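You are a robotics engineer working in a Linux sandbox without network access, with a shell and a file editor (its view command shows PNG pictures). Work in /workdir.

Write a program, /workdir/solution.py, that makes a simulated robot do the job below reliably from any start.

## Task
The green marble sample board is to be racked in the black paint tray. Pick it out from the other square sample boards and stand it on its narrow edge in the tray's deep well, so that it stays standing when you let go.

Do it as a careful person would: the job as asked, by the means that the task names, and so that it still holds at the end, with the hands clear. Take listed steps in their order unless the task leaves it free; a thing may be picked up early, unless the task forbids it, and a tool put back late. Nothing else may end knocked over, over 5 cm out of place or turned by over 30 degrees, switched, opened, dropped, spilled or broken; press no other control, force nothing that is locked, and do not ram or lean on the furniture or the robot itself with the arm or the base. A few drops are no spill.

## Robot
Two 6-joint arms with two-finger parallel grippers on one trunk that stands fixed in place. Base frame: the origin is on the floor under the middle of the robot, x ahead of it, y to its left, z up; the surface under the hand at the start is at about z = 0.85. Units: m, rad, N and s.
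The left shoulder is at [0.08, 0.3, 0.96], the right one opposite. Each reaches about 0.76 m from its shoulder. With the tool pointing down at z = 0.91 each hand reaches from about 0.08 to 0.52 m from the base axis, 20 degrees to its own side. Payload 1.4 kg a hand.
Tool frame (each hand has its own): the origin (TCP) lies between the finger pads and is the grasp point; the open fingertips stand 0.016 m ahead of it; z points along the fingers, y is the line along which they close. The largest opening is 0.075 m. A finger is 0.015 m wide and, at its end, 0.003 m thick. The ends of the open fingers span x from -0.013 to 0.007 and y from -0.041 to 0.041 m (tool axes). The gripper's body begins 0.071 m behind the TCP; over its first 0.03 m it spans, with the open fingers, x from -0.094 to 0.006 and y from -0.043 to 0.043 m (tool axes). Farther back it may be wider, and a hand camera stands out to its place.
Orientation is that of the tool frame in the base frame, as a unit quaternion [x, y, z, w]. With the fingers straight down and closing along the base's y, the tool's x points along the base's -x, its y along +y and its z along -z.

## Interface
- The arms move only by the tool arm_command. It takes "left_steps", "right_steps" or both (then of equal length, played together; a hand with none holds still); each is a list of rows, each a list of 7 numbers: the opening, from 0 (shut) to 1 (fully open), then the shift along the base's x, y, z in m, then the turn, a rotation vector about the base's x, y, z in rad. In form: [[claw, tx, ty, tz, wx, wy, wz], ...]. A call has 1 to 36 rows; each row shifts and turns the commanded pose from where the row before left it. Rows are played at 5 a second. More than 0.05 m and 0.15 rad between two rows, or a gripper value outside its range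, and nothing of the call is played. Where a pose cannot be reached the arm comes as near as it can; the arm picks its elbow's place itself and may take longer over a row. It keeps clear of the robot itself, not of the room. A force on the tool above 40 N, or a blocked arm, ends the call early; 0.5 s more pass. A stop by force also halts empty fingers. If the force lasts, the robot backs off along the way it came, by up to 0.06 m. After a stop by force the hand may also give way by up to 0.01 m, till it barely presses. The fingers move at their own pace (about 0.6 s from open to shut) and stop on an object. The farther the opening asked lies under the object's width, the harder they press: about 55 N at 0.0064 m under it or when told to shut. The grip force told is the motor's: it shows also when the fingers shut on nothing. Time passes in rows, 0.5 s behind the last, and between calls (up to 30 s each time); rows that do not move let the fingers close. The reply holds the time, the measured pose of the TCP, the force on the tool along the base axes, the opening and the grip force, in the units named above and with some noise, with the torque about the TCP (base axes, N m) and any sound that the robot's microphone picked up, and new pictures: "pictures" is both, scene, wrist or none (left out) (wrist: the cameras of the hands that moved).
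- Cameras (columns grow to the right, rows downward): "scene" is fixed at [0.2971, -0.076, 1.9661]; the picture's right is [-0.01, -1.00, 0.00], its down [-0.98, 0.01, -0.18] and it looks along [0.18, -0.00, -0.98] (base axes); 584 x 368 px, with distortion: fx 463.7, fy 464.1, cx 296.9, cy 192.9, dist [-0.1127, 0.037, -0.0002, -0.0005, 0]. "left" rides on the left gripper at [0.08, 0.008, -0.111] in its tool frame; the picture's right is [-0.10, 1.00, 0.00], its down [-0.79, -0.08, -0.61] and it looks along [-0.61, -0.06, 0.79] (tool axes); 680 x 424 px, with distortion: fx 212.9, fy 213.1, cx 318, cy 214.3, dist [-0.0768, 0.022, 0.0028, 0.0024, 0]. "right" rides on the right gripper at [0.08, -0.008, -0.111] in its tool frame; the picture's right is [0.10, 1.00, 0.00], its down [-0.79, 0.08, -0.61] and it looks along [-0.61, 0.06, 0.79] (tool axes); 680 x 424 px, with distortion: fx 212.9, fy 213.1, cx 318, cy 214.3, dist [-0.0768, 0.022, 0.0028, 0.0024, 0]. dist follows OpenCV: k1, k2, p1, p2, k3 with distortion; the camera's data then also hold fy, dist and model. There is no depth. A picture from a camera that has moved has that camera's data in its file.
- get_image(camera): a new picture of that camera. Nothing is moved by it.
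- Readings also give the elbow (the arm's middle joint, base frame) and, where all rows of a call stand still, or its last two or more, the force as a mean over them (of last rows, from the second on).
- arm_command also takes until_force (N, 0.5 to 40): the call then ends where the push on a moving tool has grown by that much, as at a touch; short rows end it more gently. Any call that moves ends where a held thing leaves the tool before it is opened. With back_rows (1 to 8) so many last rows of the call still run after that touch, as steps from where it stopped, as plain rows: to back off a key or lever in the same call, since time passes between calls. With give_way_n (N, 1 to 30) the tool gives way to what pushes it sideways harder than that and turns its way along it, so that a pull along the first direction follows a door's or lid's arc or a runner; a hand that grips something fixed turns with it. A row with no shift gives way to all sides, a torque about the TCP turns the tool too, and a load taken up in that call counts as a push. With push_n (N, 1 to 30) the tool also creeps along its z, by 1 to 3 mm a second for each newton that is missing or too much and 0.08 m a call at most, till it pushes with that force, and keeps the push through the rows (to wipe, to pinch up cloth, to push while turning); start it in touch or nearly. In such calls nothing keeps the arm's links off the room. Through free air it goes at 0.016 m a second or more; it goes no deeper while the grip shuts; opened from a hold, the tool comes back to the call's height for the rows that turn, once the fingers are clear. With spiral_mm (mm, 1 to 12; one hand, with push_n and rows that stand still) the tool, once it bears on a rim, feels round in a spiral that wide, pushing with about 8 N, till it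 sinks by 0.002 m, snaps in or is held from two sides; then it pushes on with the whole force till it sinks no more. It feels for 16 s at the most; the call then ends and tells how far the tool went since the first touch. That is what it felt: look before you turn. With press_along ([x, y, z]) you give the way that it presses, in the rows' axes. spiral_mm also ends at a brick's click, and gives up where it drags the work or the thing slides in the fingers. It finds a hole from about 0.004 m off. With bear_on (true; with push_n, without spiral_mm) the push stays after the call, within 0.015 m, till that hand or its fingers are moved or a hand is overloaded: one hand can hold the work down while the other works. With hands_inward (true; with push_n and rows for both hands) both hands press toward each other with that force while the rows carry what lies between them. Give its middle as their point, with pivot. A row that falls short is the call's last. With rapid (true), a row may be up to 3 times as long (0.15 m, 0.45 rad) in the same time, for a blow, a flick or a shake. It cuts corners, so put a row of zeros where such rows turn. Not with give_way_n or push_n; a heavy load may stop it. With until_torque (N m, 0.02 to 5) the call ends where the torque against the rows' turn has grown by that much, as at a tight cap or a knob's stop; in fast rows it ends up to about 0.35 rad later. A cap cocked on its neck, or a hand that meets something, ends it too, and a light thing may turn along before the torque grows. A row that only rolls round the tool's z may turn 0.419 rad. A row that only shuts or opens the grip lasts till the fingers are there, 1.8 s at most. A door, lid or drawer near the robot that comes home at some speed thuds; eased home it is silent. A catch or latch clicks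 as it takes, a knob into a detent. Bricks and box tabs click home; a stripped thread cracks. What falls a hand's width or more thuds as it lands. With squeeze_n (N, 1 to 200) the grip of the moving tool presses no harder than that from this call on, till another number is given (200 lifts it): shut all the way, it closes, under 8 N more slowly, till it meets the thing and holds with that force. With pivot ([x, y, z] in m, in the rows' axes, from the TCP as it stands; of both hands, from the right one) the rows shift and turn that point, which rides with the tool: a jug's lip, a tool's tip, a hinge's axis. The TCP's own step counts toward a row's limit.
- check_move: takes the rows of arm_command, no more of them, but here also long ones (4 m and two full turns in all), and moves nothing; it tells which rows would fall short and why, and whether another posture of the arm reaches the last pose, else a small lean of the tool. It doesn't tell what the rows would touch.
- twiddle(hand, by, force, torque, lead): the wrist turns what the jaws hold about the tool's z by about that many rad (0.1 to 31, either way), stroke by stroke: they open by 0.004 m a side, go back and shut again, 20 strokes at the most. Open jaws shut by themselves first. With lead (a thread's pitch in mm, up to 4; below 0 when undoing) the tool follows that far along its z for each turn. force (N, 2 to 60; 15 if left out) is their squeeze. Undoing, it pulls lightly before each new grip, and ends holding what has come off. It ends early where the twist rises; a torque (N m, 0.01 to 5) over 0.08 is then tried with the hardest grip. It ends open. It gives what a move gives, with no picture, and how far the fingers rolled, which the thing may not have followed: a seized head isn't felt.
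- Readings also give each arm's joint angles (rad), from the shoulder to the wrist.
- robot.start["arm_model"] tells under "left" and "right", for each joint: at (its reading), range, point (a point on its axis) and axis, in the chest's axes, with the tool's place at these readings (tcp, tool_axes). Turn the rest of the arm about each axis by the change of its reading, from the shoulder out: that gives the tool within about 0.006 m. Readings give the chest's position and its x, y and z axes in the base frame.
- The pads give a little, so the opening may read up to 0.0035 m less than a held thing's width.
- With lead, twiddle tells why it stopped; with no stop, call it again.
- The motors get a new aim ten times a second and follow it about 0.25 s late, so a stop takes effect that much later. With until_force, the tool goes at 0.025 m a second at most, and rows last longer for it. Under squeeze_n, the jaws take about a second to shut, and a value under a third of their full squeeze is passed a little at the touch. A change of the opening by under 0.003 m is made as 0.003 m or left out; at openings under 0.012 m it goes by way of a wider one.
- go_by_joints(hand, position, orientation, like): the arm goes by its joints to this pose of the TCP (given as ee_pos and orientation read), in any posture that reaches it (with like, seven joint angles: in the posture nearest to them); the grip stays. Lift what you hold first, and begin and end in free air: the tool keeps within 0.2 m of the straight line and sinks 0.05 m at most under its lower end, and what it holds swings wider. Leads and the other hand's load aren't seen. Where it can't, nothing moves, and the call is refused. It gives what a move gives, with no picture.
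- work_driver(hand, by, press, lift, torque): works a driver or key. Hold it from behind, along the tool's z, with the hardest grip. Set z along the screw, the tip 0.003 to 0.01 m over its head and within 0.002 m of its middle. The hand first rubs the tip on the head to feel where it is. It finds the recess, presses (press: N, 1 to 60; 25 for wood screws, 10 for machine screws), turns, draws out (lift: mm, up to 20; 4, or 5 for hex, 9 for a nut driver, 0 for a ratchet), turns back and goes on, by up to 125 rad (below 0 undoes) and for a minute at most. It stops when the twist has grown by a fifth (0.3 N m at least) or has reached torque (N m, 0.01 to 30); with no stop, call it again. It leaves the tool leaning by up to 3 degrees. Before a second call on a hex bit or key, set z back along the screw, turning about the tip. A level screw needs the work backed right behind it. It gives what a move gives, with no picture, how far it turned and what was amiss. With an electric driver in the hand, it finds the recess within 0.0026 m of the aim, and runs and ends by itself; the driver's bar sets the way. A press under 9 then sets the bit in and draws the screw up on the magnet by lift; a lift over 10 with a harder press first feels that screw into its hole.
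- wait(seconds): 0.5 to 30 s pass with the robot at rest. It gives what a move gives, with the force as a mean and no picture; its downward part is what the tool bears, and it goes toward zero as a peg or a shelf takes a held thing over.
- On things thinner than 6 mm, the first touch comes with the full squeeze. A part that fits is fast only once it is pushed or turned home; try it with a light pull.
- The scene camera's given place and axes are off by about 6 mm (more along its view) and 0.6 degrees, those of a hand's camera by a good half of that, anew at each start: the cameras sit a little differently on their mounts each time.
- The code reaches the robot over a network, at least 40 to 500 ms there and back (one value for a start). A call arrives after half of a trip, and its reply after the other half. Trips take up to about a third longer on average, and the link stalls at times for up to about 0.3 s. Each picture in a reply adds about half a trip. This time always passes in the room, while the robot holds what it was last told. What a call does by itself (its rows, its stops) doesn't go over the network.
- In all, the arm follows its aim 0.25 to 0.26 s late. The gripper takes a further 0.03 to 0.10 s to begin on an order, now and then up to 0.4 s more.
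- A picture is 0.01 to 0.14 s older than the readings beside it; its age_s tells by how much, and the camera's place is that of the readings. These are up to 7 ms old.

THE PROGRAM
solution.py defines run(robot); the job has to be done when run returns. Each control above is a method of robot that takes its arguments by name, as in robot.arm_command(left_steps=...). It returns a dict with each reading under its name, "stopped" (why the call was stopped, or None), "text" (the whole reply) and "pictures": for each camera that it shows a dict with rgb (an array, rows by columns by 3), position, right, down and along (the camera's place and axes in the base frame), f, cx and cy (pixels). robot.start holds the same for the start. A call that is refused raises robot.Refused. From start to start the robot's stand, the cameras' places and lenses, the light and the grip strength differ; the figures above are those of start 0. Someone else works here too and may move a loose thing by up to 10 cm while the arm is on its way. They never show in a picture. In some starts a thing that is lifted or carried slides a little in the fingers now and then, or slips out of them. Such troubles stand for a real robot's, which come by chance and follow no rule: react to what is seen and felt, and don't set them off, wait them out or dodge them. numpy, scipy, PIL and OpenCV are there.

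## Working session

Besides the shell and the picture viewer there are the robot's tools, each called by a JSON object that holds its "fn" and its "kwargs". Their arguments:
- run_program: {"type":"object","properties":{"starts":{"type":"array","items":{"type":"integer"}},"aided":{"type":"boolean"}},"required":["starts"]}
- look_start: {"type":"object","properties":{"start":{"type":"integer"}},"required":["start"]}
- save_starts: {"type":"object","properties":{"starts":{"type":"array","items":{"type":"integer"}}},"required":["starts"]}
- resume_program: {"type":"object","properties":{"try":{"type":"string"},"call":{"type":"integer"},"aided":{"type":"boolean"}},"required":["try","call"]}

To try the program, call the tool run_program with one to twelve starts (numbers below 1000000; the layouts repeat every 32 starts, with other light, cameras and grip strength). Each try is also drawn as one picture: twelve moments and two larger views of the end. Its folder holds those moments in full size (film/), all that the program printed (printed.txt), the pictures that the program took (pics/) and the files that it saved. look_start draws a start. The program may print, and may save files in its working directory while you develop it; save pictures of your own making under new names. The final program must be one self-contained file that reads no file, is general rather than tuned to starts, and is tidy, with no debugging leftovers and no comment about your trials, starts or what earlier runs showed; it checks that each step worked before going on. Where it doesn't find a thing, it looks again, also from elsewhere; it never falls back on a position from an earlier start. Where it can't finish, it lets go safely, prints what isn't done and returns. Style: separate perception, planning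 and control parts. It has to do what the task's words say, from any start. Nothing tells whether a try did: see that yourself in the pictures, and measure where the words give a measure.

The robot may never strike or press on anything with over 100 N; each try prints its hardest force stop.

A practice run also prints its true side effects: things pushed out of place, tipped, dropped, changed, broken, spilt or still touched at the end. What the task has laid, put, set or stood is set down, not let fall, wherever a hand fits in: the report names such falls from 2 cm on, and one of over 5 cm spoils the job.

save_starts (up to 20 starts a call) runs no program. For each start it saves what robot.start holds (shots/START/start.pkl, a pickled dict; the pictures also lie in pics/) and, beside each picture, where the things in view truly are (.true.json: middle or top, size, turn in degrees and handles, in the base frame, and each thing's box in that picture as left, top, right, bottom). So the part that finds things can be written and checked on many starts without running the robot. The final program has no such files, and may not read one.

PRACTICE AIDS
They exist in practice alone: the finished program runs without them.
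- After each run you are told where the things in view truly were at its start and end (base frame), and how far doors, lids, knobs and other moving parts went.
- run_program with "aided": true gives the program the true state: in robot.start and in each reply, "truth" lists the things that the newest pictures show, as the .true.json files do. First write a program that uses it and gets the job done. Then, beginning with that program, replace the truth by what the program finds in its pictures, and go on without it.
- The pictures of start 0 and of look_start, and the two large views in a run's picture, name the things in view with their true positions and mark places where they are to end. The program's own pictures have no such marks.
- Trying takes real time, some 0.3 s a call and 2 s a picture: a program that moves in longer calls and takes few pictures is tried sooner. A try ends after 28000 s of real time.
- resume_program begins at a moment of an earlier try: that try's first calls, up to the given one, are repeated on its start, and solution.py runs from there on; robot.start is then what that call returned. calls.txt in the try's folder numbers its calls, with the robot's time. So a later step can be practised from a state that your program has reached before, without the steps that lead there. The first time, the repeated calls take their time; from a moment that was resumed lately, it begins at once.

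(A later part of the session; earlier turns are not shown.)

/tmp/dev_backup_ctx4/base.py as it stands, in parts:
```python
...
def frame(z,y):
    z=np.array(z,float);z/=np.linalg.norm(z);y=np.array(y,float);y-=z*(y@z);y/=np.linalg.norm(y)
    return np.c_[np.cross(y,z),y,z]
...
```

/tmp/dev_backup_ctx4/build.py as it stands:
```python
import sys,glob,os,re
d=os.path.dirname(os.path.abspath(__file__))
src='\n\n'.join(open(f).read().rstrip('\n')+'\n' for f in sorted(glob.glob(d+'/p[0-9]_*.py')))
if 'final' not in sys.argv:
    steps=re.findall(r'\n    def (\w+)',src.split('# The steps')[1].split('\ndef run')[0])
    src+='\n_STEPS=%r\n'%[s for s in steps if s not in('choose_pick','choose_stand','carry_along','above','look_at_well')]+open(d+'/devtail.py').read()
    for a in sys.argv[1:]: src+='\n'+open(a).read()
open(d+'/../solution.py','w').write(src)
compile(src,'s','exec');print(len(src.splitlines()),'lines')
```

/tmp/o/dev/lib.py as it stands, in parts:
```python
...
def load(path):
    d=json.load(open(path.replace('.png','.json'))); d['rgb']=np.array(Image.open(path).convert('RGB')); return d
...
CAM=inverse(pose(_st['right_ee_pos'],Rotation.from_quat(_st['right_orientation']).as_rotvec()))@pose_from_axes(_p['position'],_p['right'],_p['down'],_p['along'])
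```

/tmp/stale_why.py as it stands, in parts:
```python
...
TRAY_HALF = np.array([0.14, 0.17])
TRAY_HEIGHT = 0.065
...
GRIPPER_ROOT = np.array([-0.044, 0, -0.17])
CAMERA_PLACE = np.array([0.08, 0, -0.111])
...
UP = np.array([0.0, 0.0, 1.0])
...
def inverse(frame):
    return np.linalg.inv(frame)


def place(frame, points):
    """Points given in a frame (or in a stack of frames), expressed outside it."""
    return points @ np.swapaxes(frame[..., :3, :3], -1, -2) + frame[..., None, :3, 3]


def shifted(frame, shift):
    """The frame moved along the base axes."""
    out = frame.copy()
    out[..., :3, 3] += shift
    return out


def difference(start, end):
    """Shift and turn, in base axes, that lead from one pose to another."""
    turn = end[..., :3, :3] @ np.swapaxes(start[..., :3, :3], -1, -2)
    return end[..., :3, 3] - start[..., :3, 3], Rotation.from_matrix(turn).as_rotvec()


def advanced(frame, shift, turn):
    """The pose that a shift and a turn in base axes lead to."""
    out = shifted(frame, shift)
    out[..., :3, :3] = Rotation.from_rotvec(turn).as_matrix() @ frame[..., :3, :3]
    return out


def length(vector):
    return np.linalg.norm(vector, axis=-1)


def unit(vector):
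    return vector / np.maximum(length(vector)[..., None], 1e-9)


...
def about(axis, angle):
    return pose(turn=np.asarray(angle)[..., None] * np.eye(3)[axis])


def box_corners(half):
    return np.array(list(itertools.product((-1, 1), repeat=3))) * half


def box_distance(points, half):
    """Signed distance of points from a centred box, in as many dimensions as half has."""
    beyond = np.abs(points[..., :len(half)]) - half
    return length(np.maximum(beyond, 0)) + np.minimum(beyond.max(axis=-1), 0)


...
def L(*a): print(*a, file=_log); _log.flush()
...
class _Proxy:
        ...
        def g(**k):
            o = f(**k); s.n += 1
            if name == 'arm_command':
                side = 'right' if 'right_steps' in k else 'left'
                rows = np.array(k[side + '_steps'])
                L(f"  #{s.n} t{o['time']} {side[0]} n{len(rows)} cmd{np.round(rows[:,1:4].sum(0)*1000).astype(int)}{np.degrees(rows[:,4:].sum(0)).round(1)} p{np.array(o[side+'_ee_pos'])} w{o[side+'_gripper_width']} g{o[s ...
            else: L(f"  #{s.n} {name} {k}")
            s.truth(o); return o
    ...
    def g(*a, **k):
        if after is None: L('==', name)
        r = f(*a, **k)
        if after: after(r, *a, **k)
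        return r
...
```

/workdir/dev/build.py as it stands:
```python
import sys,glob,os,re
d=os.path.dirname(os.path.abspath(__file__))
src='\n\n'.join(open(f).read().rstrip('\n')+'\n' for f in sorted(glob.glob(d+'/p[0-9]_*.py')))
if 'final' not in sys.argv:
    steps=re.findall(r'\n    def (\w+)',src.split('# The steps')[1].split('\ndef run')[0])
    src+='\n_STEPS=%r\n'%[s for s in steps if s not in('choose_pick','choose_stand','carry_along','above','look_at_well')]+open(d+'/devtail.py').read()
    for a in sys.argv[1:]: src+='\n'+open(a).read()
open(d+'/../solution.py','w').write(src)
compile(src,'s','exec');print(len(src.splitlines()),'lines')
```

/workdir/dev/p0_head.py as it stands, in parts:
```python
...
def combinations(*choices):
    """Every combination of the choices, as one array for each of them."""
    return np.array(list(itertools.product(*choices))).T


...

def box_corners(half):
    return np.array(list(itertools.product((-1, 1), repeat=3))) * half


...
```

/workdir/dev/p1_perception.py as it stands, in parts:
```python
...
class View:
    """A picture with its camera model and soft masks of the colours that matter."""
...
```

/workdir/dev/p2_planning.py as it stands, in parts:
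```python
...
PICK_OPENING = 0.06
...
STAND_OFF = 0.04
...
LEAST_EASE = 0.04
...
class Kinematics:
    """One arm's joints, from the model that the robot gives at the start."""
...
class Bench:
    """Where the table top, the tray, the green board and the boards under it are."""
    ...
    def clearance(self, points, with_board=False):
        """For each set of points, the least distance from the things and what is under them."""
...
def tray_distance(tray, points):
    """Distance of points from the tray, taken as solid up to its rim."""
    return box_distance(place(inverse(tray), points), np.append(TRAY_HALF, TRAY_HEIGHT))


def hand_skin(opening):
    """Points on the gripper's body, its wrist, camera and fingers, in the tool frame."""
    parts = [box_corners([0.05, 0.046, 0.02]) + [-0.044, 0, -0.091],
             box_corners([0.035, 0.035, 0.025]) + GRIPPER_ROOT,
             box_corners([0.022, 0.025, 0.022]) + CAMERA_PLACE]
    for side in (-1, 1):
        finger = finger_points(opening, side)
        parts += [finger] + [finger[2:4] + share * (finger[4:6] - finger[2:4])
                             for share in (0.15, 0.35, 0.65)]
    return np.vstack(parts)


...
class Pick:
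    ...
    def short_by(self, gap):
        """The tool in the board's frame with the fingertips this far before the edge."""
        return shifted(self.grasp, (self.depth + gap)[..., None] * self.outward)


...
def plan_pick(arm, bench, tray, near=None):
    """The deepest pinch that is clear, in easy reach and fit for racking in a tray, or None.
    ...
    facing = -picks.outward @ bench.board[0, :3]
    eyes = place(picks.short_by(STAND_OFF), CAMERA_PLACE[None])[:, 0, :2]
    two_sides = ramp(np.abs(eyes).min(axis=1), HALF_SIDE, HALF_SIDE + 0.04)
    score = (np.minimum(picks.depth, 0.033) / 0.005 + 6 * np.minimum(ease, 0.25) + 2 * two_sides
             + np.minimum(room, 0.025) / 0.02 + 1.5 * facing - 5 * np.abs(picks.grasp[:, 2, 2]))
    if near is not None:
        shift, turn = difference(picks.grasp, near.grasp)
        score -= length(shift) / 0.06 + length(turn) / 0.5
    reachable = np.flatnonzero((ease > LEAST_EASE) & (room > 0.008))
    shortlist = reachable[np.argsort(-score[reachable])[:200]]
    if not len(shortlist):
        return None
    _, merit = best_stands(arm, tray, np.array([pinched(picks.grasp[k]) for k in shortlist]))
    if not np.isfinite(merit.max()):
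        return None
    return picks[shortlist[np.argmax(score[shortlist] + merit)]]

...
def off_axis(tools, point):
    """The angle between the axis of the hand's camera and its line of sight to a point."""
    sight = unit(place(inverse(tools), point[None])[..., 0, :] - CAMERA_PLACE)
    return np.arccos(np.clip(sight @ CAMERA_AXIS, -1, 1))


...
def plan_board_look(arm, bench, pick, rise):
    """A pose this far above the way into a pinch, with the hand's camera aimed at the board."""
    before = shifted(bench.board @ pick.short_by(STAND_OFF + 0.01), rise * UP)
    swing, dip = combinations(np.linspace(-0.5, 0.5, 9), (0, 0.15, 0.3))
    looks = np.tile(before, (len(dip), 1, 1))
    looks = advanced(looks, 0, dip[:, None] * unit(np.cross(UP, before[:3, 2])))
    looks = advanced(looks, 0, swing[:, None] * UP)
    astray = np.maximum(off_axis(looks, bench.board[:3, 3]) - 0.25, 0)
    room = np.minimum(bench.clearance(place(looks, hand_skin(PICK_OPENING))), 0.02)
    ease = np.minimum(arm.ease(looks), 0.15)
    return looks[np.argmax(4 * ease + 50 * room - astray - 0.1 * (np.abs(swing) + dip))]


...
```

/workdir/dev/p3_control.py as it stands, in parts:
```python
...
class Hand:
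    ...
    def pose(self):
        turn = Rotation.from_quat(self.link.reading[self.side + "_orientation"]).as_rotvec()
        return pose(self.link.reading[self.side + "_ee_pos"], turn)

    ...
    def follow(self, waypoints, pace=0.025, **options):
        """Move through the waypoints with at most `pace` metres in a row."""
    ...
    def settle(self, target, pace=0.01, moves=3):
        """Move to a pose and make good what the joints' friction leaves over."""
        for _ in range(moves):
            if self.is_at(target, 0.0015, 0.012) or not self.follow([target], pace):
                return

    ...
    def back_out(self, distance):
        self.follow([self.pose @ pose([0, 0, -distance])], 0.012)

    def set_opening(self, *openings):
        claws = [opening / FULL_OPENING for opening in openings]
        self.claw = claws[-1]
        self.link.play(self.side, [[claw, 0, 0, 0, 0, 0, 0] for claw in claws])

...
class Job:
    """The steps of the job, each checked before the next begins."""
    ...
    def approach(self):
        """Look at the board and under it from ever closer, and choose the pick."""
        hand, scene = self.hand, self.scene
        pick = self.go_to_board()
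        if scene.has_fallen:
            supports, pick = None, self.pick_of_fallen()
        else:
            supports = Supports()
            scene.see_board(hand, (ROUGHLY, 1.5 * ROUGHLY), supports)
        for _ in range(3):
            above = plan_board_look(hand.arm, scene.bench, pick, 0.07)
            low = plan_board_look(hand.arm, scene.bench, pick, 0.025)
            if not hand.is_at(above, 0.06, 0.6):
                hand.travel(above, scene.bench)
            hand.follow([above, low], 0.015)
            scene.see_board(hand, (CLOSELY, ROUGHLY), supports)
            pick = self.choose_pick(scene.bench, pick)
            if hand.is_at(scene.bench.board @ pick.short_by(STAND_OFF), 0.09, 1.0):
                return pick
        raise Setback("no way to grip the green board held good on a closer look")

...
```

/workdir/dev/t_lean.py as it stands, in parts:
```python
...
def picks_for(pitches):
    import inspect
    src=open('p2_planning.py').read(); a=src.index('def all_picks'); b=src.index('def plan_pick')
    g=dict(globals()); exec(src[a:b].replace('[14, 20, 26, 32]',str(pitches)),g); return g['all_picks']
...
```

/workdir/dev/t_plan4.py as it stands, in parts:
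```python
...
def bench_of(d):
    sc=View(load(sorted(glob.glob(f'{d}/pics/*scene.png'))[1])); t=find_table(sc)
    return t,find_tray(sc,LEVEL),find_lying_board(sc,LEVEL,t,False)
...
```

```bash
cd /workdir/dev; python3 summ.py 038 | cut -c1-700; echo; sed -n '/== put_back/,/== withdraw/p' ../runs/038_start386/log.txt | grep -E "T " | tail -4;  sed -n '/== put_back/,$p' ../runs/038_start387/log.txt | grep -vE "fit |scene tray|get_image" | cut -c1-150 | awk '/== lower/{n++} n<2' | sed -n '8,95p'
```

```text
038_start386 tips [[-43,-44,-17],[-35,-33,41]] depth [27, 27, 26, 25, 20, 30, 30, 30, 30] minshare 0.0 put_back#47:!! setback injected put-back look_over_bench#49:paint moved [-50, -66, 0] yaw-90.0
038_start387 tips [[-46,-23,-22],[-37,-12,36]] depth [30, 30, 29, 30, 29, 30, 29, 29, 29] minshare 0.0 put_back#45:!! setback injected put-back grip#59:paint moved [9, 31, 5] yaw-90.0 grip#61:paint moved [33, 16, -5] yaw-82.0 grip#61:white moved [19, 11, 0] yaw-74.0 grip#62:stopped in row 4 (right hand grip#62:!! setback a move was stopped in row 4 (right hand): the arm was block

      T green [0.462, 0.26, 0.921] -90.0 11 [0.891, 0.95]
      T green [0.463, 0.261, 0.911] -90.0 9 [0.886, 0.936]
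      T green [0.462, 0.261, 0.904] -90.0 5 [0.886, 0.922]
      T green [0.461, 0.259, 0.895] -90.0 0 [0.886, 0.904]
  #38 t74.8 r n3 cmd[  4   5 -25][ 3.  -0.3 -0.4] p[0.4101 0.0979 0.9393] w0.0176 g52.2 F[-2.3, -3.5, 0.4] 
      T green [0.467, 0.151, 0.924] -92.0 10 [0.897, 0.952]
  #39 t75.9 r n1 cmd[-2  0  0][ 0.1 -0.2  0.5] p[0.4107 0.0989 0.9435] w0.0176 g52.0 F[0.1, -1.8, -0.6] 
      T green [0.467, 0.152, 0.93] -92.0 9 [0.905, 0.956]
  #40 t77.0 r n1 cmd[-3 -1 -5][-0.6  0.7  0.3] p[0.4098 0.0984 0.9422] w0.0176 g51.8 F[2.7, 1.4, -3.5] 
      T green [0.467, 0.152, 0.929] -92.0 9 [0.903, 0.955]
  #41 t79.4 r n8 cmd[ -2  -1 -28][-0.5  0.7  0.4] p[0.4088 0.0988 0.9228] w0.0176 g52.0 F[0.5, -0.8, 1.7] 
      T green [0.465, 0.153, 0.911] -91.0 9 [0.886, 0.935]
  #42 t83.3 r n10 cmd[0 0 0][0. 0. 0.] p[0.4094 0.099  0.928 ] w0.0598 g0.4 F[0.2, -0.4, -1.1] 
      T green [0.464, 0.152, 0.902] -92.0 4 [0.886, 0.918]
  #43 t85.6 r n7 cmd[ -4  -4 -23][-5.   5.3 -0.3] p[0.4053 0.0963 0.9121] w0.0598 g0.5 F[1.1, -0.3, -2.0] 
      T green [0.463, 0.151, 0.895] -92.0 0 [0.886, 0.904]
  #44 t87.1 r n3 cmd[ 0 -2 -7][-1.8  1.5 -0.4] p[0.4043 0.0956 0.9111] w0.0594 g0.0 F[0.3, -0.2, -2.1] 
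  #45 t88.4 r n2 cmd[ 1 -1 -6][-0.8  0.5 -0.3] p[0.4053 0.0941 0.9082] w0.0594 g0.0 F[0.2, 0.2, 0.0] 
!! setback injected put-back
== withdraw
  #46 t90.9 r n8 cmd[-56 -66  23][0. 0. 0.] p[0.3498 0.03   0.9301] w0.0594 g0.0 F[2.9, 3.3, -2.1] 
== look_over_bench
  #47 t97.5 r n28 cmd[ -70 -450   60][-72.  43.  15.] p[ 0.281  -0.4194  0.9899] w0.0594 g0.0 F[0.4, 1.1, -2.4] 
    scene standing None
    scene board [467 164 895]r[ 0.   0.  -1.9]
    racked False [-89 404  45] [ 0.  0. 90.]
== approach
== go_to_board
  #49 t100.3 r n1 cmd[0 0 0][0. 0. 0.] p[ 0.2811 -0.4195  0.99  ] w0.0594 g0.0 F[0.0, 0.7, -1.8] 
    pick ('[-45 -52  10]r[ 42.9 117.9  92.1]', np.float64(0.03799999999999999))
  #50 t110.0 r n36 cmd[ 76 518  -6][ 66.5 -41.3  -8.6] p[0.3578 0.0957 0.9936] w0.0594 g0.0 F[0.2, -0.2, 3.7] 
  #51 t111.4 r n3 cmd[-24  18  11][5.6 1.7 2.2] p[0.3338 0.1138 1.004 ] w0.0594 g0.1 F[0.2, 0.1, 2.6] 
    scene board [467 164 895]r[ 0.  0. -2.]
    board [458 151 888]r[ 1.1  2.5 -0.9] tips [[-120, -33, 78], [-114, -20, 136]] sup ['[ 29   4 -18]r[ 0.   0.  16.8]', '[ 43  -3 -36]r[0.  0.  0.5]'
  #54 t115.5 r n6 cmd[ -9 -13 -76][ 1.8  2.8 -5.5] p[0.3241 0.1029 0.9265] w0.0594 g0.0 F[1.0, -0.2, 2.3] 
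    board [460 150 889]r[ 0.8  1.6 -2.1] tips [[-128, -46, 2], [-119, -35, 59]] sup ['[ 26  -2 -18]r[-0.  -0.  14.9]', '[ 45   6 -36]r[ 0.  -0.  -1.8]
    pick ('[-56 -40  10]r[ 51.7 110.8  86.6]', np.float64(0.03799999999999999))
  #56 t120.6 r n10 cmd[ 75 -79  42][-8.1  4.2 16.7] p[0.4    0.024  0.9718] w0.0594 g0.0 F[-0.7, -0.2, 3.4] 
  #57 t123.1 r n8 cmd[ -1   0 -49][  6.6  -4.9 -28.1] p[0.41   0.0261 0.9572] w0.059 g0.0 F[0.2, -1.0, 8.5] 
      T paint [0.542, -0.244, 0.882] -89.0 0 [0.85, 0.915]
    board [461 154 888]r[ 1.1  1.5 -1.2] tips [[-39, -123, 39], [-34, -117, 98]] sup ['[ 27  -2 -18]r[-0.   0.  15.5]', '[ 43   3 -36]r[0.  0.  0.3]']
    pick ('[-56 -40  10]r[ 51.7 110.8  86.6]', np.float64(0.03799999999999999))
== grip
  #59 t128.2 r n7 cmd[ -7  26 -60][-3.1  6.3  0.5] p[0.4191 0.0583 0.9587] w0.0583 g0.1 F[-2.2, -3.9, 15.9] 
      T paint [0.551, -0.213, 0.887] -90.0 2 [0.849, 0.926]
    board [458 153 883]r[ 0.8  2.3 -0.4] tips [[-27, -87, 46], [-28, -86, 105]] sup 
  #61 t131.3 r n7 cmd[-17   9 -65][-7.1 11.7  1.8] p[0.3962 0.0925 0.8974] w0.0583 g0.1 F[-7.0, -8.0, 15.4] 
      T green [0.436, 0.175, 0.907] -75.0 42 [0.85, 0.964]
      T paint [0.584, -0.197, 0.882] -82.0 0 [0.85, 0.915]
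      T black [0.501, 0.151, 0.859] -90.0 0 [0.85, 0.868]
      T white [0.509, 0.161, 0.877] -74.0 0 [0.868, 0.886]
  #62 t133.4 r n4 cmd[  6 -25  -4][-6.3 -4.8 -4.3] p[0.3882 0.0914 0.8998] w0.0594 g0.1 F[2.1, 2.6, -1.4] stopped in row 4 (right hand): the arm was b
      T green [0.431, 0.178, 0.895] -67.0 0 [0.886, 0.904]
      T white [0.509, 0.162, 0.877] -74.0 0 [0.868, 0.886]
!! setback a move was stopped in row 4 (right hand): the arm was blocked (hand on something outside); the commanded pose is now the measured one
== withdraw
  #63 t135.9 r n8 cmd[-63 -61  21][0. 0. 0.] p[0.3277 0.026  0.9037] w0.0594 g0.0 F[2.8, 1.3, -2.5] 
== look_over_bench
  #64 t143.1 r n31 cmd[ -48 -446   86][-72.1  47.3  21.4] p[ 0.2786 -0.4187  0.9942] w0.0594 g0.1 F[-0.7, 0.8, -1.9] 
    scene standing None
    scene board [436 192 895]r[ 0.   0.  22.9]
    racked False [-105  397   45] [ 0.  0. 90.]
== approach
== go_to_board
  #66 t145.7 r n1 cmd[0 0 0][0. 0. 0.] p[ 0.2789 -0.419   0.9944] w0.0594 g0.1 F[-0.4, 0.6, -1.8] 
    pick ('[-45 -16  10]r[ 42.9 117.9  92.1]', np.float64(0.03799999999999999))
  #67 t155.7 r n36 cmd[ 90 506 -12][ 64.4 -30.8   1. ] p[0.3725 0.0863 0.9896] w0.0594 g0.1 F[2.9, 1.2, 1.6] 
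  #68 t157.6 r n5 cmd[-49  38  12][8.5 4.1 5.7] p[0.3238 0.1244 1.0027] w0.0594 g0.3 F[1.5, -1.1, 1.7] 
    scene board [436 192 895]r[ 0.  0. 23.]
    board [427 176 889]r[ 0.9  2.4 23.6] tips [[-110, -1, 77], [-103, 12, 135]] sup ['[-21   3 -18]r[ -0.    0.  -11.2]', '[  1   0 -36]r[ 0.   0.  32
  #71 t161.9 r n7 cmd[-12 -16 -75][-7.9  5.7  1.8] p[0.3083 0.1072 0.9257] w0.0594 g0.0 F[-2.4, -2.6, 1.1] 
    board [430 175 890]r[ 1.   2.4 23.2] tips [[-136, -12, -2], [-121, 5, 53]] sup ['[ 51 -22 -18]r[-0.  -0.   3.8]', '[  8  26 -36]r[-0.   0.  81.1]'
    pick ('[-54 -28  12]r[ 42.9 117.9  92.1]', np.float64(0.028999999999999984))
== grip
  #73 t166.9 r n6 cmd[ 35  -1 -21][ 7.8 -3.1 -0.9] p[0.3421 0.1071 0.9009] w0.0594 g0.1 F[-2.8, -2.0, 2.1] 
    board [433 173 890]r[ 1.1  2.4 23.2] tips [[-102, -20, -26], [-92, -8, 32]] sup 
  #75 t169.4 r n2 cmd[19  3  4][ 1.2 -0.3  0.2] p[0.3611 0.1112 0.9069] w0.0594 g0.1 F[-4.6, -2.4, 2.4] 
  #76 t170.5 r n1 cmd[ 0 -1 -2][-0.2  0.5  0.2] p[0.361  0.1102 0.9041] w0.0594 g0.0 F[-2.8, -2.4, 2.6] 
    board [432 173 891]r[ 1.1  2.3 23.4] tips [[-83, -24, -22], [-74, -13, 36]] sup 
  #78 t173.6 r n7 cmd[34 15  0][-0.   0.   0.1] p[0.3943 0.1251 0.9065] w0.0594 g0.0 F[-4.4, -1.7, 1.8] 
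  #79 t174.7 r n1 cmd[ 0  0 -3][-0.5 -0.1  0.1] p[0.3948 0.125  0.9037] w0.0594 g0.0 F[-3.4, -1.9, 1.1] 
    board [432 172 892]r[ 0.9  2.2 23.3] tips [[-46, -23, -22], [-37, -12, 36]] sup 
  #81 t177.0 r n2 cmd[0 0 0][0. 0. 0.] p[0.3961 0.1281 0.9139] w0.0176 g52.1 F[-3.4, -0.7, 0.8] 
      T green [0.433, 0.183, 0.905] -67.0 11 [0.878, 0.931]
== lift
  #82 t179.3 r n7 cmd[ 0  0 72][0. 0. 0.] p[0.3885 0.1205 0.9419] w0.0176 g51.8 F[-0.3, -0.5, -5.7] 
      T green [0.424, 0.173, 0.919] -66.0 18 [0.878, 0.961]
  #83 t180.8 r n3 cmd[ 8  8 14][ 5.3 -6.5  0.5] p[0.3982 0.1271 0.9585] w0.0176 g52.2 F[-3.1, -2.1, -0.8] 
      T green [0.435, 0.181, 0.944] -67.0 13 [0.913, 0.975]
    grasp [-58 -29   3]r[ 39.3 103.5 103.1] depth 0.0298 board [437 176 943]r[-10.6   6.7  25.3]
== carry
    stand [ 0 96 79]r[-90.   0.   0.]
```

```bash
cd /workdir/dev; ls ../runs/038_start387/pics | grep png | tr '\n' ' '; ls ../runs/038_start387/film; python3 - <<'E'
from lib import *
d='../runs/038_start387'
fs=sorted(glob.glob(d+'/pics/*right.png'))
tray=pose([0.55,-0.25,0.85])
for f in fs:
    v=View(load(f)); tool=v.frame@inverse(CAM)
    if abs(tool[1,3]-0.026)<0.003 or abs(tool[1,3]-0.0583)<0.003:
        print(f,tool[:3,3],'x',tool[:3,0],'y',tool[:3,1],'z',tool[:3,2])
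        P=place(tool,hand_skin(0.06)); g=tray_distance(tray,P); k=np.argsort(g)[:3]; print(g[k],hand_skin(0.06)[k],P[k])
E
```

```text
000_left.png 000_right.png 000_scene.png 006_scene.png 010_scene.png 011_right.png 013_right.png 016_right.png 019_right.png 023_right.png 028_right.png 029_scene.png 034_scene.png 035_right.png 037_right.png 040_right.png 060_scene.png 065_scene.png 066_right.png 068_right.png 072_right.png 075_right.png 082_scene.png 087_scene.png 088_right.png 090_right.png 093_right.png 096_right.png 099_right.png 104_right.png 105_scene.png 109_scene.png 110_right.png 112_right.png 116_right.png 119_right.png 124_right.png 126_scene.png 00_0s.png
01_21s.png
02_37s.png
03_51s.png
04_68s.png
05_88s.png
06_112s.png
07_136s.png
08_156s.png
09_177s.png
10_202s.png
11_219s.png
../runs/038_start387/pics/072_right.png [0.41  0.026 0.957] x [-0.619  0.785  0.008] y [0.108 0.075 0.991] z [ 0.778  0.615 -0.132]
[0.005 0.023 0.03 ] [[-0.094 -0.046 -0.071]
 [-0.08  -0.03  -0.071]
 [-0.06  -0.066 -0.04 ]] [[ 0.408 -0.094  0.92 ]
 [ 0.401 -0.082  0.936]
 [ 0.409 -0.05   0.896]]
../runs/038_start387/pics/075_right.png [0.419 0.059 0.959] x [-0.615  0.788  0.005] y [0.026 0.014 1.   ] z [ 0.788  0.615 -0.029]
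[0.02  0.022 0.035] [[-0.094 -0.046 -0.071]
 [-0.094 -0.046 -0.111]
 [-0.08  -0.03  -0.071]] [[ 0.42  -0.06   0.915]
 [ 0.388 -0.084  0.916]
 [ 0.412 -0.049  0.931]]
```

```bash
cd /workdir/dev; cat > t_near.py <<'E'
from lib import *
from lib import _st
from multiprocessing import Pool
import collections,re,sys
from t_plan4 import bench_of
def dense(op):
    g=np.linspace(-1,1,7); c=np.array(list(itertools.product(g,g,g))); c=c[np.abs(c).max(1)==1]
    return np.vstack([c*[0.05,0.043,0.02]+[-0.044,0,-0.091],c*[0.035,0.035,0.025]+GRIPPER_ROOT,c*[0.022,0.025,0.022]+CAMERA_PLACE,hand_skin(op)[-36:]])
def sweep(ps):
    out=[]
    for a,b in zip(ps,ps[1:]):
        s,t=difference(a,b); out+=[advanced(a,s*k,t*k) for k in np.linspace(0,1,8)]
    return np.array(out)
def gap(tray,P):
    l=place(inverse(tray),P); d=box_distance(l,TRAY_HALF-0.02)-0.02; h=l[...,2]-TRAY_HEIGHT
    return np.where((d>0)&(h>0),np.hypot(d,h),np.maximum(d,h)).min()
def one(a):
    key,(table,tray,board),seed=a
    r=np.random.default_rng([seed,int(float(key[0])*100),int(float(key[1])*100)]); arm=Kinematics(_st,'right')
    while True:
        ang=r.uniform(0.2,np.pi-0.2); m=r.uniform(0.06,0.1)*np.array([np.cos(ang),np.sin(ang),0])
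        t2=shifted(tray,m)
        if (inverse(table)@t2)[0,3]>0.11: break
    p=plan_pick(arm,Bench(table,t2,board),t2)
    if p is None: return key,m,None
    sup=[board@pose([0.029,-0.0014,-0.018],[0,0,0.245]),board@pose([0.041,0.002,-0.036])]
    b=Bench(table,t2,board,sup); ps=[plan_board_look(arm,Bench(table,t2,board),p,0.09)]; g=[]
    for _ in range(3):
        above,low=LOOKS(arm,b,p)
        s,t=difference(ps[-1],above)
        if length(s)>0.06 or length(t)>0.6: g.append(gap(t2,place(sweep(ps+ps[-1:]),dense(.06)))); ps=[]
        ps+=[above,low]
        p=plan_pick(arm,b,t2,p)
        if p is None: return key,m,None
        s,t=difference(low,board@p.short_by(STAND_OFF))
        if length(s)<0.09 and length(t)<1.0: break
    ps+=[shifted(board@p.short_by(STAND_OFF),0.02*UP),board@p.short_by(0.025),board@p.grasp]
    g.append(gap(t2,place(sweep(ps),dense(.06))))
    return key,m,('A' if p.grasp[2,1]<0 else 'B')+str(np.round(p.outward[:2]).astype(int))+' d%d yaw%d'%(p.depth*1000+.5,np.degrees(np.arctan2(p.grasp[1,2],p.grasp[0,2]))),min(g)
def LOOKS(arm,b,p):
    low=plan_board_look(arm,b,p,0.025)
    return (plan_board_look(arm,b,p,0.07) if sys.argv[1]=='old' else shifted(low,0.045*UP)),low
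if __name__=='__main__':
    jobs=[]; seen={}
    for d in sorted(glob.glob('../runs/02[0-3]_*')):
        g=re.search(r'T green \[([\d.]+), ([\d.]+)',open(d+'/log.txt').read())
        if g and g.groups() not in seen:
            seen[g.groups()]=b=bench_of(d); jobs+=[(g.groups(),b,s) for s in range(7)]
    R=Pool(4).map(one,jobs)
    print(collections.Counter(r[2] and r[2].split(' d')[0] for r in R))
    for r in R:
        if r[2] is None or r[3]<0.012 or int(r[2].split(' d')[1][:2])<26: print(*r[0],np.round(r[1][:2]*1000),r[2],r[2] and round(r[3]*1000))
E
time OMP_NUM_THREADS=1 python3 t_near.py old
```

```text
Counter({'A[-1  0]': 49})
0.41 0.2 [-23.  68.] A[-1  0] d32 yaw29 11
0.46 0.25 [-41.  71.] A[-1  0] d17 yaw40 2
0.46 0.25 [-56.  55.] A[-1  0] d23 yaw29 14
0.46 0.25 [  6. 100.] A[-1  0] d29 yaw40 10
0.46 0.25 [-50.  74.] A[-1  0] d17 yaw40 6
0.46 0.15 [-55.  77.] A[-1  0] d17 yaw29 22
0.46 0.15 [-45.  53.] A[-1  0] d23 yaw29 24
0.46 0.1 [-41.  60.] A[-1  0] d32 yaw20 8
0.46 0.1 [-66.  74.] A[-1  0] d23 yaw20 12
0.41 0.1 [-41.  82.] A[-1  0] d32 yaw20 9
0.51 0.1 [-53.  42.] A[-1  0] d29 yaw29 7
0.51 0.1 [-52.  78.] A[-1  0] d20 yaw29 12
real	2m13.270s
user	3m48.849s
sys	0m23.650s
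```

```bash
cd /workdir/dev; python3 - <<'E'
def sub(f,a,b):
    s=open(f).read(); assert s.count(a)==1,(f,a,s.count(a)); open(f,'w').write(s.replace(a,b))
sub('p2_planning.py','''    parts = [box_corners([0.05, 0.046, 0.02]) + [-0.044, 0, -0.091],
''','''    parts = [box_corners([0.05, 0.046, 0.02]) + [-0.044, 0, -0.091],
             box_corners([0.017, 0.046, 0.02]) + [-0.044, 0, -0.091],
''')
sub('p2_planning.py','''(ease > LEAST_EASE) & (room > 0.008))''','''(ease > LEAST_EASE) & (room > 0.01))''')
sub('p2_planning.py','''    """A pose this far above the way into a pinch, with the hand's camera aimed at the board."""
''','''    """A pose this far above the way into a pinch, with the hand's camera aimed at the board.

    The hand also has room to swing from there into line with the pinch."""
''')
sub('p2_planning.py','''    looks = np.tile(before, (len(dip), 1, 1))
    looks = advanced(looks, 0, dip[:, None] * unit(np.cross(UP, before[:3, 2])))
    looks = advanced(looks, 0, swing[:, None] * UP)
    astray = np.maximum(off_axis(looks, bench.board[:3, 3]) - 0.25, 0)
    room = np.minimum(bench.clearance(place(looks, hand_skin(PICK_OPENING))), 0.02)
''','''    in_line = np.tile(before, (len(dip), 1, 1))
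    looks = advanced(in_line, 0, dip[:, None] * unit(np.cross(UP, before[:3, 2])))
    looks = advanced(looks, 0, swing[:, None] * UP)
    halfway = advanced(in_line, 0, difference(in_line, looks)[1] / 2)
    gaps = bench.clearance(place(np.array([looks, halfway]), hand_skin(PICK_OPENING)))
    room = np.minimum(gaps.min(axis=0), 0.02)
    astray = np.maximum(off_axis(looks, bench.board[:3, 3]) - 0.25, 0)
''')
sub('p3_control.py','''            above = plan_board_look(hand.arm, scene.bench, pick, 0.07)
            low = plan_board_look(hand.arm, scene.bench, pick, 0.025)
''','''            low = plan_board_look(hand.arm, scene.bench, pick, 0.025)
            above = shifted(low, 0.045 * UP)
''')
E
awk 'length>100' p?_*.py; time OMP_NUM_THREADS=1 python3 t_near.py new
```

```text
Counter({'A[-1  0]': 49})
0.41 0.2 [-23.  68.] A[-1  0] d32 yaw29 11
0.46 0.25 [-41.  71.] A[-1  0] d17 yaw40 2
0.46 0.25 [-56.  55.] A[-1  0] d23 yaw29 14
0.46 0.25 [  6. 100.] A[-1  0] d29 yaw40 10
0.46 0.25 [-50.  74.] A[-1  0] d17 yaw40 6
0.46 0.15 [-55.  77.] A[-1  0] d17 yaw29 22
0.46 0.15 [-45.  53.] A[-1  0] d23 yaw29 24
0.46 0.1 [-66.  74.] A[-1  0] d20 yaw20 25
0.41 0.1 [-41.  82.] A[-1  0] d32 yaw20 9
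0.51 0.1 [-53.  42.] A[-1  0] d29 yaw29 7
0.51 0.1 [-52.  78.] A[-1  0] d20 yaw29 12
real	2m52.772s
user	4m50.391s
sys	0m36.221s
```

```bash
cd /workdir/dev; python3 - <<'E'
s=open('t_near.py').read()
s=s.replace("    return key,m,('A'","""    P=place(sweep(ps),dense(.06)); l=place(inverse(t2),P); d=box_distance(l,TRAY_HALF-0.02)-0.02; h=l[...,2]-TRAY_HEIGHT
    G=np.where((d>0)&(h>0),np.hypot(d,h),np.maximum(d,h)); i,j=np.unravel_index(G.argmin(),G.shape)
    if G.min()<0.01: print(key,'seg',i//8,'of',len(ps)-1,i%8,'pt',dense(.06)[j],'in tray',l[i,j])
    return key,m,('A'""").replace("jobs+=[(g.groups(),b,s) for s in range(7)]","jobs+=[(g.groups(),b,s) for s in range(7) if g.groups() in (('0.46','0.25'),('0.51','0.1'))]")
open('t_near2.py','w').write(s)
E
OMP_NUM_THREADS=1 python3 t_near2.py new
```

```text
('0.51', '0.1') seg 4 of 5 7 pt [ 0.102  0.025 -0.111] in tray [-0.135  0.172  0.059]
('0.46', '0.25') seg 4 of 5 7 pt [ 0.102  0.025 -0.104] in tray [-0.116  0.172  0.07 ]
('0.46', '0.25') seg 4 of 5 7 pt [ 0.102  0.025 -0.111] in tray [-0.133  0.167  0.062]
Counter({'A[-1  0]': 14})
0.46 0.25 [-41.  71.] A[-1  0] d17 yaw40 2
0.46 0.25 [-56.  55.] A[-1  0] d23 yaw29 14
0.46 0.25 [  6. 100.] A[-1  0] d29 yaw40 10
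0.46 0.25 [-50.  74.] A[-1  0] d17 yaw40 6
0.51 0.1 [-53.  42.] A[-1  0] d29 yaw29 7
0.51 0.1 [-52.  78.] A[-1  0] d20 yaw29 12
```

```bash
cd /workdir/dev; python3 - <<'E'
def sub(f,a,b):
    s=open(f).read(); assert s.count(a)==1,(f,a,s.count(a)); open(f,'w').write(s.replace(a,b))
sub('p2_planning.py','''    parts = [box_corners([0.05, 0.046, 0.02]) + [-0.044, 0, -0.091],
             box_corners([0.017, 0.046, 0.02]) + [-0.044, 0, -0.091],
             box_corners([0.035, 0.035, 0.025]) + GRIPPER_ROOT,
             box_corners([0.022, 0.025, 0.022]) + CAMERA_PLACE]
''','''    parts = [box_grid([0.05, 0.046, 0.02], (4, 2, 2)) + [-0.044, 0, -0.091],
             box_corners([0.035, 0.035, 0.025]) + GRIPPER_ROOT,
             box_grid([0.022, 0.025, 0.022], (2, 2, 3)) + CAMERA_PLACE]
''')
sub('p0_head.py','''def box_corners(half):
    return np.array(list(itertools.product((-1, 1), repeat=3))) * half
''','''def box_grid(half, counts):
    """Evenly spaced points of a centred box, so many along each axis."""
    return combinations(*(np.linspace(-1, 1, count) for count in counts)).T * half


def box_corners(half):
    return box_grid(half, (2, 2, 2))
''')
E
OMP_NUM_THREADS=1 python3 t_near2.py new; sed -n 1,40p x_stale.py
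```

```text
Counter({'A[-1  0]': 14})
0.46 0.25 [-41.  71.] A[-1  0] d17 yaw40 17
0.46 0.25 [-56.  55.] A[-1  0] d26 yaw29 10
0.46 0.25 [  6. 100.] A[-1  0] d29 yaw40 10
0.46 0.25 [-50.  74.] A[-1  0] d23 yaw40 12
0.51 0.1 [-53.  42.] A[-1  0] d23 yaw29 31
0.51 0.1 [-52.  78.] A[-1  0] d17 yaw29 24
# the remembered tray is 7-10 cm off: once after the survey, and all through the first carry
import hashlib
_off=[None]; _k=[0]
_sv=Scene.survey
def _survey(self):
    r=_sv(self)
    if _off[0] is None:
        g=np.random.default_rng(int(hashlib.md5(self.link.robot.start['pictures']['scene']['rgb'].tobytes()).hexdigest(),16)%2**32)
        a=g.uniform(0,2*np.pi); _off[0]=g.uniform(0.07,0.1)*np.array([np.cos(a),np.sin(a),0])
        L('!! stale',_off[0]); self.overhead.tray=shifted(self.overhead.tray,_off[0])
    return r
Scene.survey=_survey
_lc=Scene.look_for_changes
def _look(self,with_board):
    _lc(self,with_board)
    if not with_board:
        _k[0]+=1
        if _k[0]==1: self.overhead.tray=shifted(self.overhead.tray,_off[0])
Scene.look_for_changes=_look
```

```bash
cd /workdir/dev; cat > x_shove.py <<'E'
import hashlib
_at = Job.attempt
def _attempt(self, number):
    if number == 0:
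        st = self.scene.link.robot.start
        g = np.random.default_rng(int(hashlib.md5(st['pictures']['scene']['rgb'].tobytes()).hexdigest(), 16) % 2**32)
        a = g.uniform(np.pi / 2, 0.8 * np.pi); dx, dy = g.uniform(0.075, 0.1) * np.array([np.cos(a), np.sin(a)])
        t = np.array([x for x in st['truth'] if x['name'].startswith('paint')][0]['centre'])
        h = self.hands[1]; home = h.pose
        def at(x, y, z): return pose([t[0] + x, t[1] + y, z]) @ about(1, np.pi - 0.45)
        h.back_out(0.1); h.set_opening(0)
        h.follow([at(0, 0.1, 0.99)]); h.settle(at(0, 0.1, 0.895)); h.follow([at(0, 0.15 + dy, 0.895)], 0.01)
        h.follow([at(0, 0.12 + dy, 0.895), at(-0.06, 0.06 + dy, 0.9)], 0.01)
        h.follow([at(-0.122 + dx, 0.06 + dy, 0.9)], 0.01)
        h.follow([at(-0.09 + dx, 0.06 + dy, 0.9), at(-0.09 + dx, 0.06 + dy, 1.0)], 0.012)
        h.set_opening(0.075); h.follow([shifted(home, [-0.1, 0, 0.1]), shifted(home, [-0.1, 0, 0])])
        L('!! shoved', dx, dy)
    return _at(self, number)
Job.attempt = _attempt
E
python3 build.py x_shove.py
```

```text
1566 lines
```

{"fn": "run_program", "kwargs": {"starts": [450,457,448,449,451,452,453,454], "aided": true}}

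```text
start 450: the program ran to its end; ended at 109 s after 54 calls; force stops 0; side effects: none; picture: runs/039_start450/film.png
truly, at the start (base frame, m): green marble sample middle [0.46, 0.25, 0.895], turned -90.0 degrees; paint tray middle [0.55, -0.15, 0.882], turned -90.0 degrees; white marble sample middle [0.49, 0.25, 0.877], turned -75.0 degrees; black marble sample middle [0.5, 0.25, 0.859], turned -90.0 degrees
truly, at the end (base frame, m): green marble sample middle [0.515, -0.035, 0.929], turned -175.0 degrees; paint tray middle [0.525, -0.131, 0.882], turned -85.0 degrees; white marble sample middle [0.49, 0.25, 0.877], turned -75.0 degrees; black marble sample middle [0.5, 0.25, 0.859], turned -90.0 degrees
Done: the green board stands on its edge in the tray's well.

start 457: the program ran to its end; ended at 102 s after 53 calls; force stops 0; side effects: none; picture: runs/039_start457/film.png
truly, at the start (base frame, m): green marble sample middle [0.46, 0.25, 0.895], turned -90.0 degrees; paint tray middle [0.55, -0.15, 0.882], turned -90.0 degrees; white marble sample middle [0.49, 0.25, 0.877], turned -75.0 degrees; black marble sample middle [0.5, 0.25, 0.859], turned -90.0 degrees
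truly, at the end (base frame, m): green marble sample middle [0.509, -0.031, 0.929], turned -174.0 degrees; paint tray middle [0.522, -0.127, 0.882], turned -84.0 degrees; white marble sample middle [0.493, 0.251, 0.877], turned -74.0 degrees; black marble sample middle [0.5, 0.25, 0.859], turned -90.0 degrees
Done: the green board stands on its edge in the tray's well.

start 448: the program ran to its end; ended at 109 s after 55 calls; force stops 0; side effects: none; picture: runs/039_start448/film.png
truly, at the start (base frame, m): green marble sample middle [0.51, 0.1, 0.895], turned -90.0 degrees; paint tray middle [0.6, -0.3, 0.882], turned -90.0 degrees; white marble sample middle [0.54, 0.1, 0.877], turned -75.0 degrees; black marble sample middle [0.55, 0.1, 0.859], turned -90.0 degrees; long stirring stick middle [0.77, 0.4, 0.854], turned -90.0 degrees; rough sample board middle [0.68, 0.59, 0.859], turned -90.0 degrees
truly, at the end (base frame, m): green marble sample middle [0.558, -0.165, 0.929], turned -171.0 degrees; paint tray middle [0.576, -0.261, 0.882], turned -81.0 degrees; white marble sample middle [0.543, 0.101, 0.877], turned -74.0 degrees; black marble sample middle [0.55, 0.1, 0.859], turned -90.0 degrees
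Done: the green board stands on its edge in the tray's well.

start 449: the program ran to its end; ended at 107 s after 60 calls; force stops 0; side effects: paint tray was pushed out of place; picture: runs/039_start449/film.png
truly, at the start (base frame, m): green marble sample middle [0.41, 0.2, 0.895], turned -90.0 degrees; paint tray middle [0.5, -0.2, 0.882], turned -90.0 degrees; white marble sample middle [0.44, 0.2, 0.877], turned -75.0 degrees; black marble sample middle [0.45, 0.2, 0.859], turned -90.0 degrees; long stirring stick middle [0.67, 0.5, 0.854], turned -90.0 degrees; rough sample board middle [0.58, 0.69, 0.859], turned -90.0 degrees
truly, at the end (base frame, m): green marble sample middle [0.44, -0.057, 0.929], turned -175.0 degrees; paint tray middle [0.446, -0.152, 0.882], turned -85.0 degrees; white marble sample middle [0.442, 0.201, 0.877], turned -75.0 degrees; black marble sample middle [0.45, 0.2, 0.859], turned -90.0 degrees; long stirring stick middle [0.67, 0.5, 0.854], turned -90.0 degrees; rough sample board middle [0.58, 0.69, 0.859], turned -90.0 degrees
Done: the green board stands on its edge in the tray's well.

start 451: the program ran to its end; ended at 101 s after 56 calls; force stops 0; side effects: paint tray was pushed out of place; picture: runs/039_start451/film.png
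truly, at the start (base frame, m): green marble sample middle [0.46, 0.15, 0.895], turned -90.0 degrees; paint tray middle [0.55, -0.25, 0.882], turned -90.0 degrees; white marble sample middle [0.49, 0.15, 0.877], turned -75.0 degrees; black marble sample middle [0.5, 0.15, 0.859], turned -90.0 degrees; long stirring stick middle [0.72, 0.45, 0.854], turned -90.0 degrees; rough sample board middle [0.63, 0.64, 0.859], turned -90.0 degrees
truly, at the end (base frame, m): green marble sample middle [0.478, -0.068, 0.929], turned -177.0 degrees; paint tray middle [0.518, -0.165, 0.882], turned -87.0 degrees; white marble sample middle [0.494, 0.151, 0.877], turned -73.0 degrees; black marble sample middle [0.5, 0.15, 0.859], turned -90.0 degrees; rough sample board middle [0.63, 0.64, 0.859], turned -90.0 degrees
Done: the green board stands on its edge in the tray's well.

start 452: the program ran to its end; ended at 101 s after 59 calls; force stops 0; side effects: paint tray was pushed out of place; picture: runs/039_start452/film.png
truly, at the start (base frame, m): green marble sample middle [0.46, 0.1, 0.895], turned -90.0 degrees; paint tray middle [0.55, -0.3, 0.882], turned -90.0 degrees; white marble sample middle [0.49, 0.1, 0.877], turned -75.0 degrees; black marble sample middle [0.5, 0.1, 0.859], turned -90.0 degrees; long stirring stick middle [0.72, 0.4, 0.854], turned -90.0 degrees; rough sample board middle [0.63, 0.59, 0.859], turned -90.0 degrees
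truly, at the end (base frame, m): green marble sample middle [0.504, -0.115, 0.929], turned -178.0 degrees; paint tray middle [0.522, -0.214, 0.882], turned -89.0 degrees; white marble sample middle [0.49, 0.1, 0.877], turned -75.0 degrees; black marble sample middle [0.5, 0.1, 0.859], turned -90.0 degrees; rough sample board middle [0.63, 0.59, 0.859], turned -90.0 degrees
Done: the green board stands on its edge in the tray's well.

start 453: the program ran to its end; ended at 98 s after 55 calls; force stops 0; side effects: paint tray was pushed out of place; picture: runs/039_start453/film.png
truly, at the start (base frame, m): green marble sample middle [0.41, 0.1, 0.895], turned -90.0 degrees; paint tray middle [0.5, -0.3, 0.882], turned -90.0 degrees; white marble sample middle [0.44, 0.1, 0.877], turned -75.0 degrees; black marble sample middle [0.45, 0.1, 0.859], turned -90.0 degrees; long stirring stick middle [0.67, 0.4, 0.854], turned -90.0 degrees; rough sample board middle [0.58, 0.59, 0.859], turned -90.0 degrees
truly, at the end (base frame, m): green marble sample middle [0.429, -0.118, 0.929], turned -175.0 degrees; paint tray middle [0.442, -0.211, 0.882], turned -85.0 degrees; white marble sample middle [0.444, 0.101, 0.877], turned -75.0 degrees; black marble sample middle [0.45, 0.1, 0.859], turned -90.0 degrees; rough sample board middle [0.58, 0.59, 0.859], turned -90.0 degrees; long stirring stick middle [0.67, 0.4, 0.854], turned -90.0 degrees
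Done: the green board stands on its edge in the tray's well.

start 454: the program ran to its end; ended at 114 s after 55 calls; force stops 0; side effects: paint tray was pushed out of place; picture: runs/039_start454/film.png
truly, at the start (base frame, m): green marble sample middle [0.41, 0.15, 0.895], turned -90.0 degrees; paint tray middle [0.5, -0.25, 0.882], turned -90.0 degrees; white marble sample middle [0.44, 0.15, 0.877], turned -75.0 degrees; black marble sample middle [0.45, 0.15, 0.859], turned -90.0 degrees; long stirring stick middle [0.67, 0.45, 0.854], turned -90.0 degrees; rough sample board middle [0.58, 0.64, 0.859], turned -90.0 degrees
truly, at the end (base frame, m): green marble sample middle [0.436, -0.063, 0.929], turned -179.0 degrees; paint tray middle [0.473, -0.159, 0.882], turned -89.0 degrees; white marble sample middle [0.44, 0.15, 0.877], turned -75.0 degrees; black marble sample middle [0.45, 0.15, 0.859], turned -90.0 degrees; rough sample board middle [0.58, 0.64, 0.859], turned -90.0 degrees; long stirring stick middle [0.67, 0.45, 0.854], turned -90.0 degrees
Done: the green board stands on its edge in the tray's well.
```

```bash
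cd /workdir/dev; for d in ../runs/039_*; do echo -n "$(basename $d) after prelude:"; sed '/!! shoved/q' $d/log.txt | grep "T paint" | tail -1 | cut -c14-45 | tr '\n' ' '; echo -n " end:"; grep "T paint" $d/log.txt | tail -1 | cut -c14-45| tr '\n' ' '; grep -o "depth 0.0[0-9]*" $d/log.txt | cut -c10-11 | tr '\n' ' '; echo; done; python3 build.py
```

```text
039_start448 after prelude: [0.576, -0.261, 0.882] -81.0 0   end: [0.576, -0.261, 0.882] -81.0 0  33 29 26 25 24 
039_start449 after prelude: [0.446, -0.152, 0.882] -85.0 0   end: [0.446, -0.152, 0.882] -85.0 0  23 24 24 23 24 
039_start450 after prelude: [0.525, -0.132, 0.882] -85.0 0   end: [0.525, -0.131, 0.882] -85.0 0  28 20 20 20 20 
039_start451 after prelude: [0.518, -0.165, 0.882] -87.0 0   end: [0.518, -0.165, 0.882] -87.0 0  28 28 28 28 28 
039_start452 after prelude: [0.521, -0.215, 0.882] -88.0 0   end: [0.522, -0.214, 0.882] -89.0 0  27 28 28 30 29 26 
039_start453 after prelude: [0.441, -0.211, 0.882] -85.0 0   end: [0.442, -0.211, 0.882] -85.0 0  21 20 20 20 20 
039_start454 after prelude: [0.473, -0.159, 0.882] -89.0 0   end: [0.473, -0.159, 0.882] -89.0 0  30 29 28 27 28 
039_start457 after prelude: [0.522, -0.127, 0.882] -84.0 0   end: [0.522, -0.127, 0.882] -84.0 0  28 28 27 27 27 
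1546 lines
```

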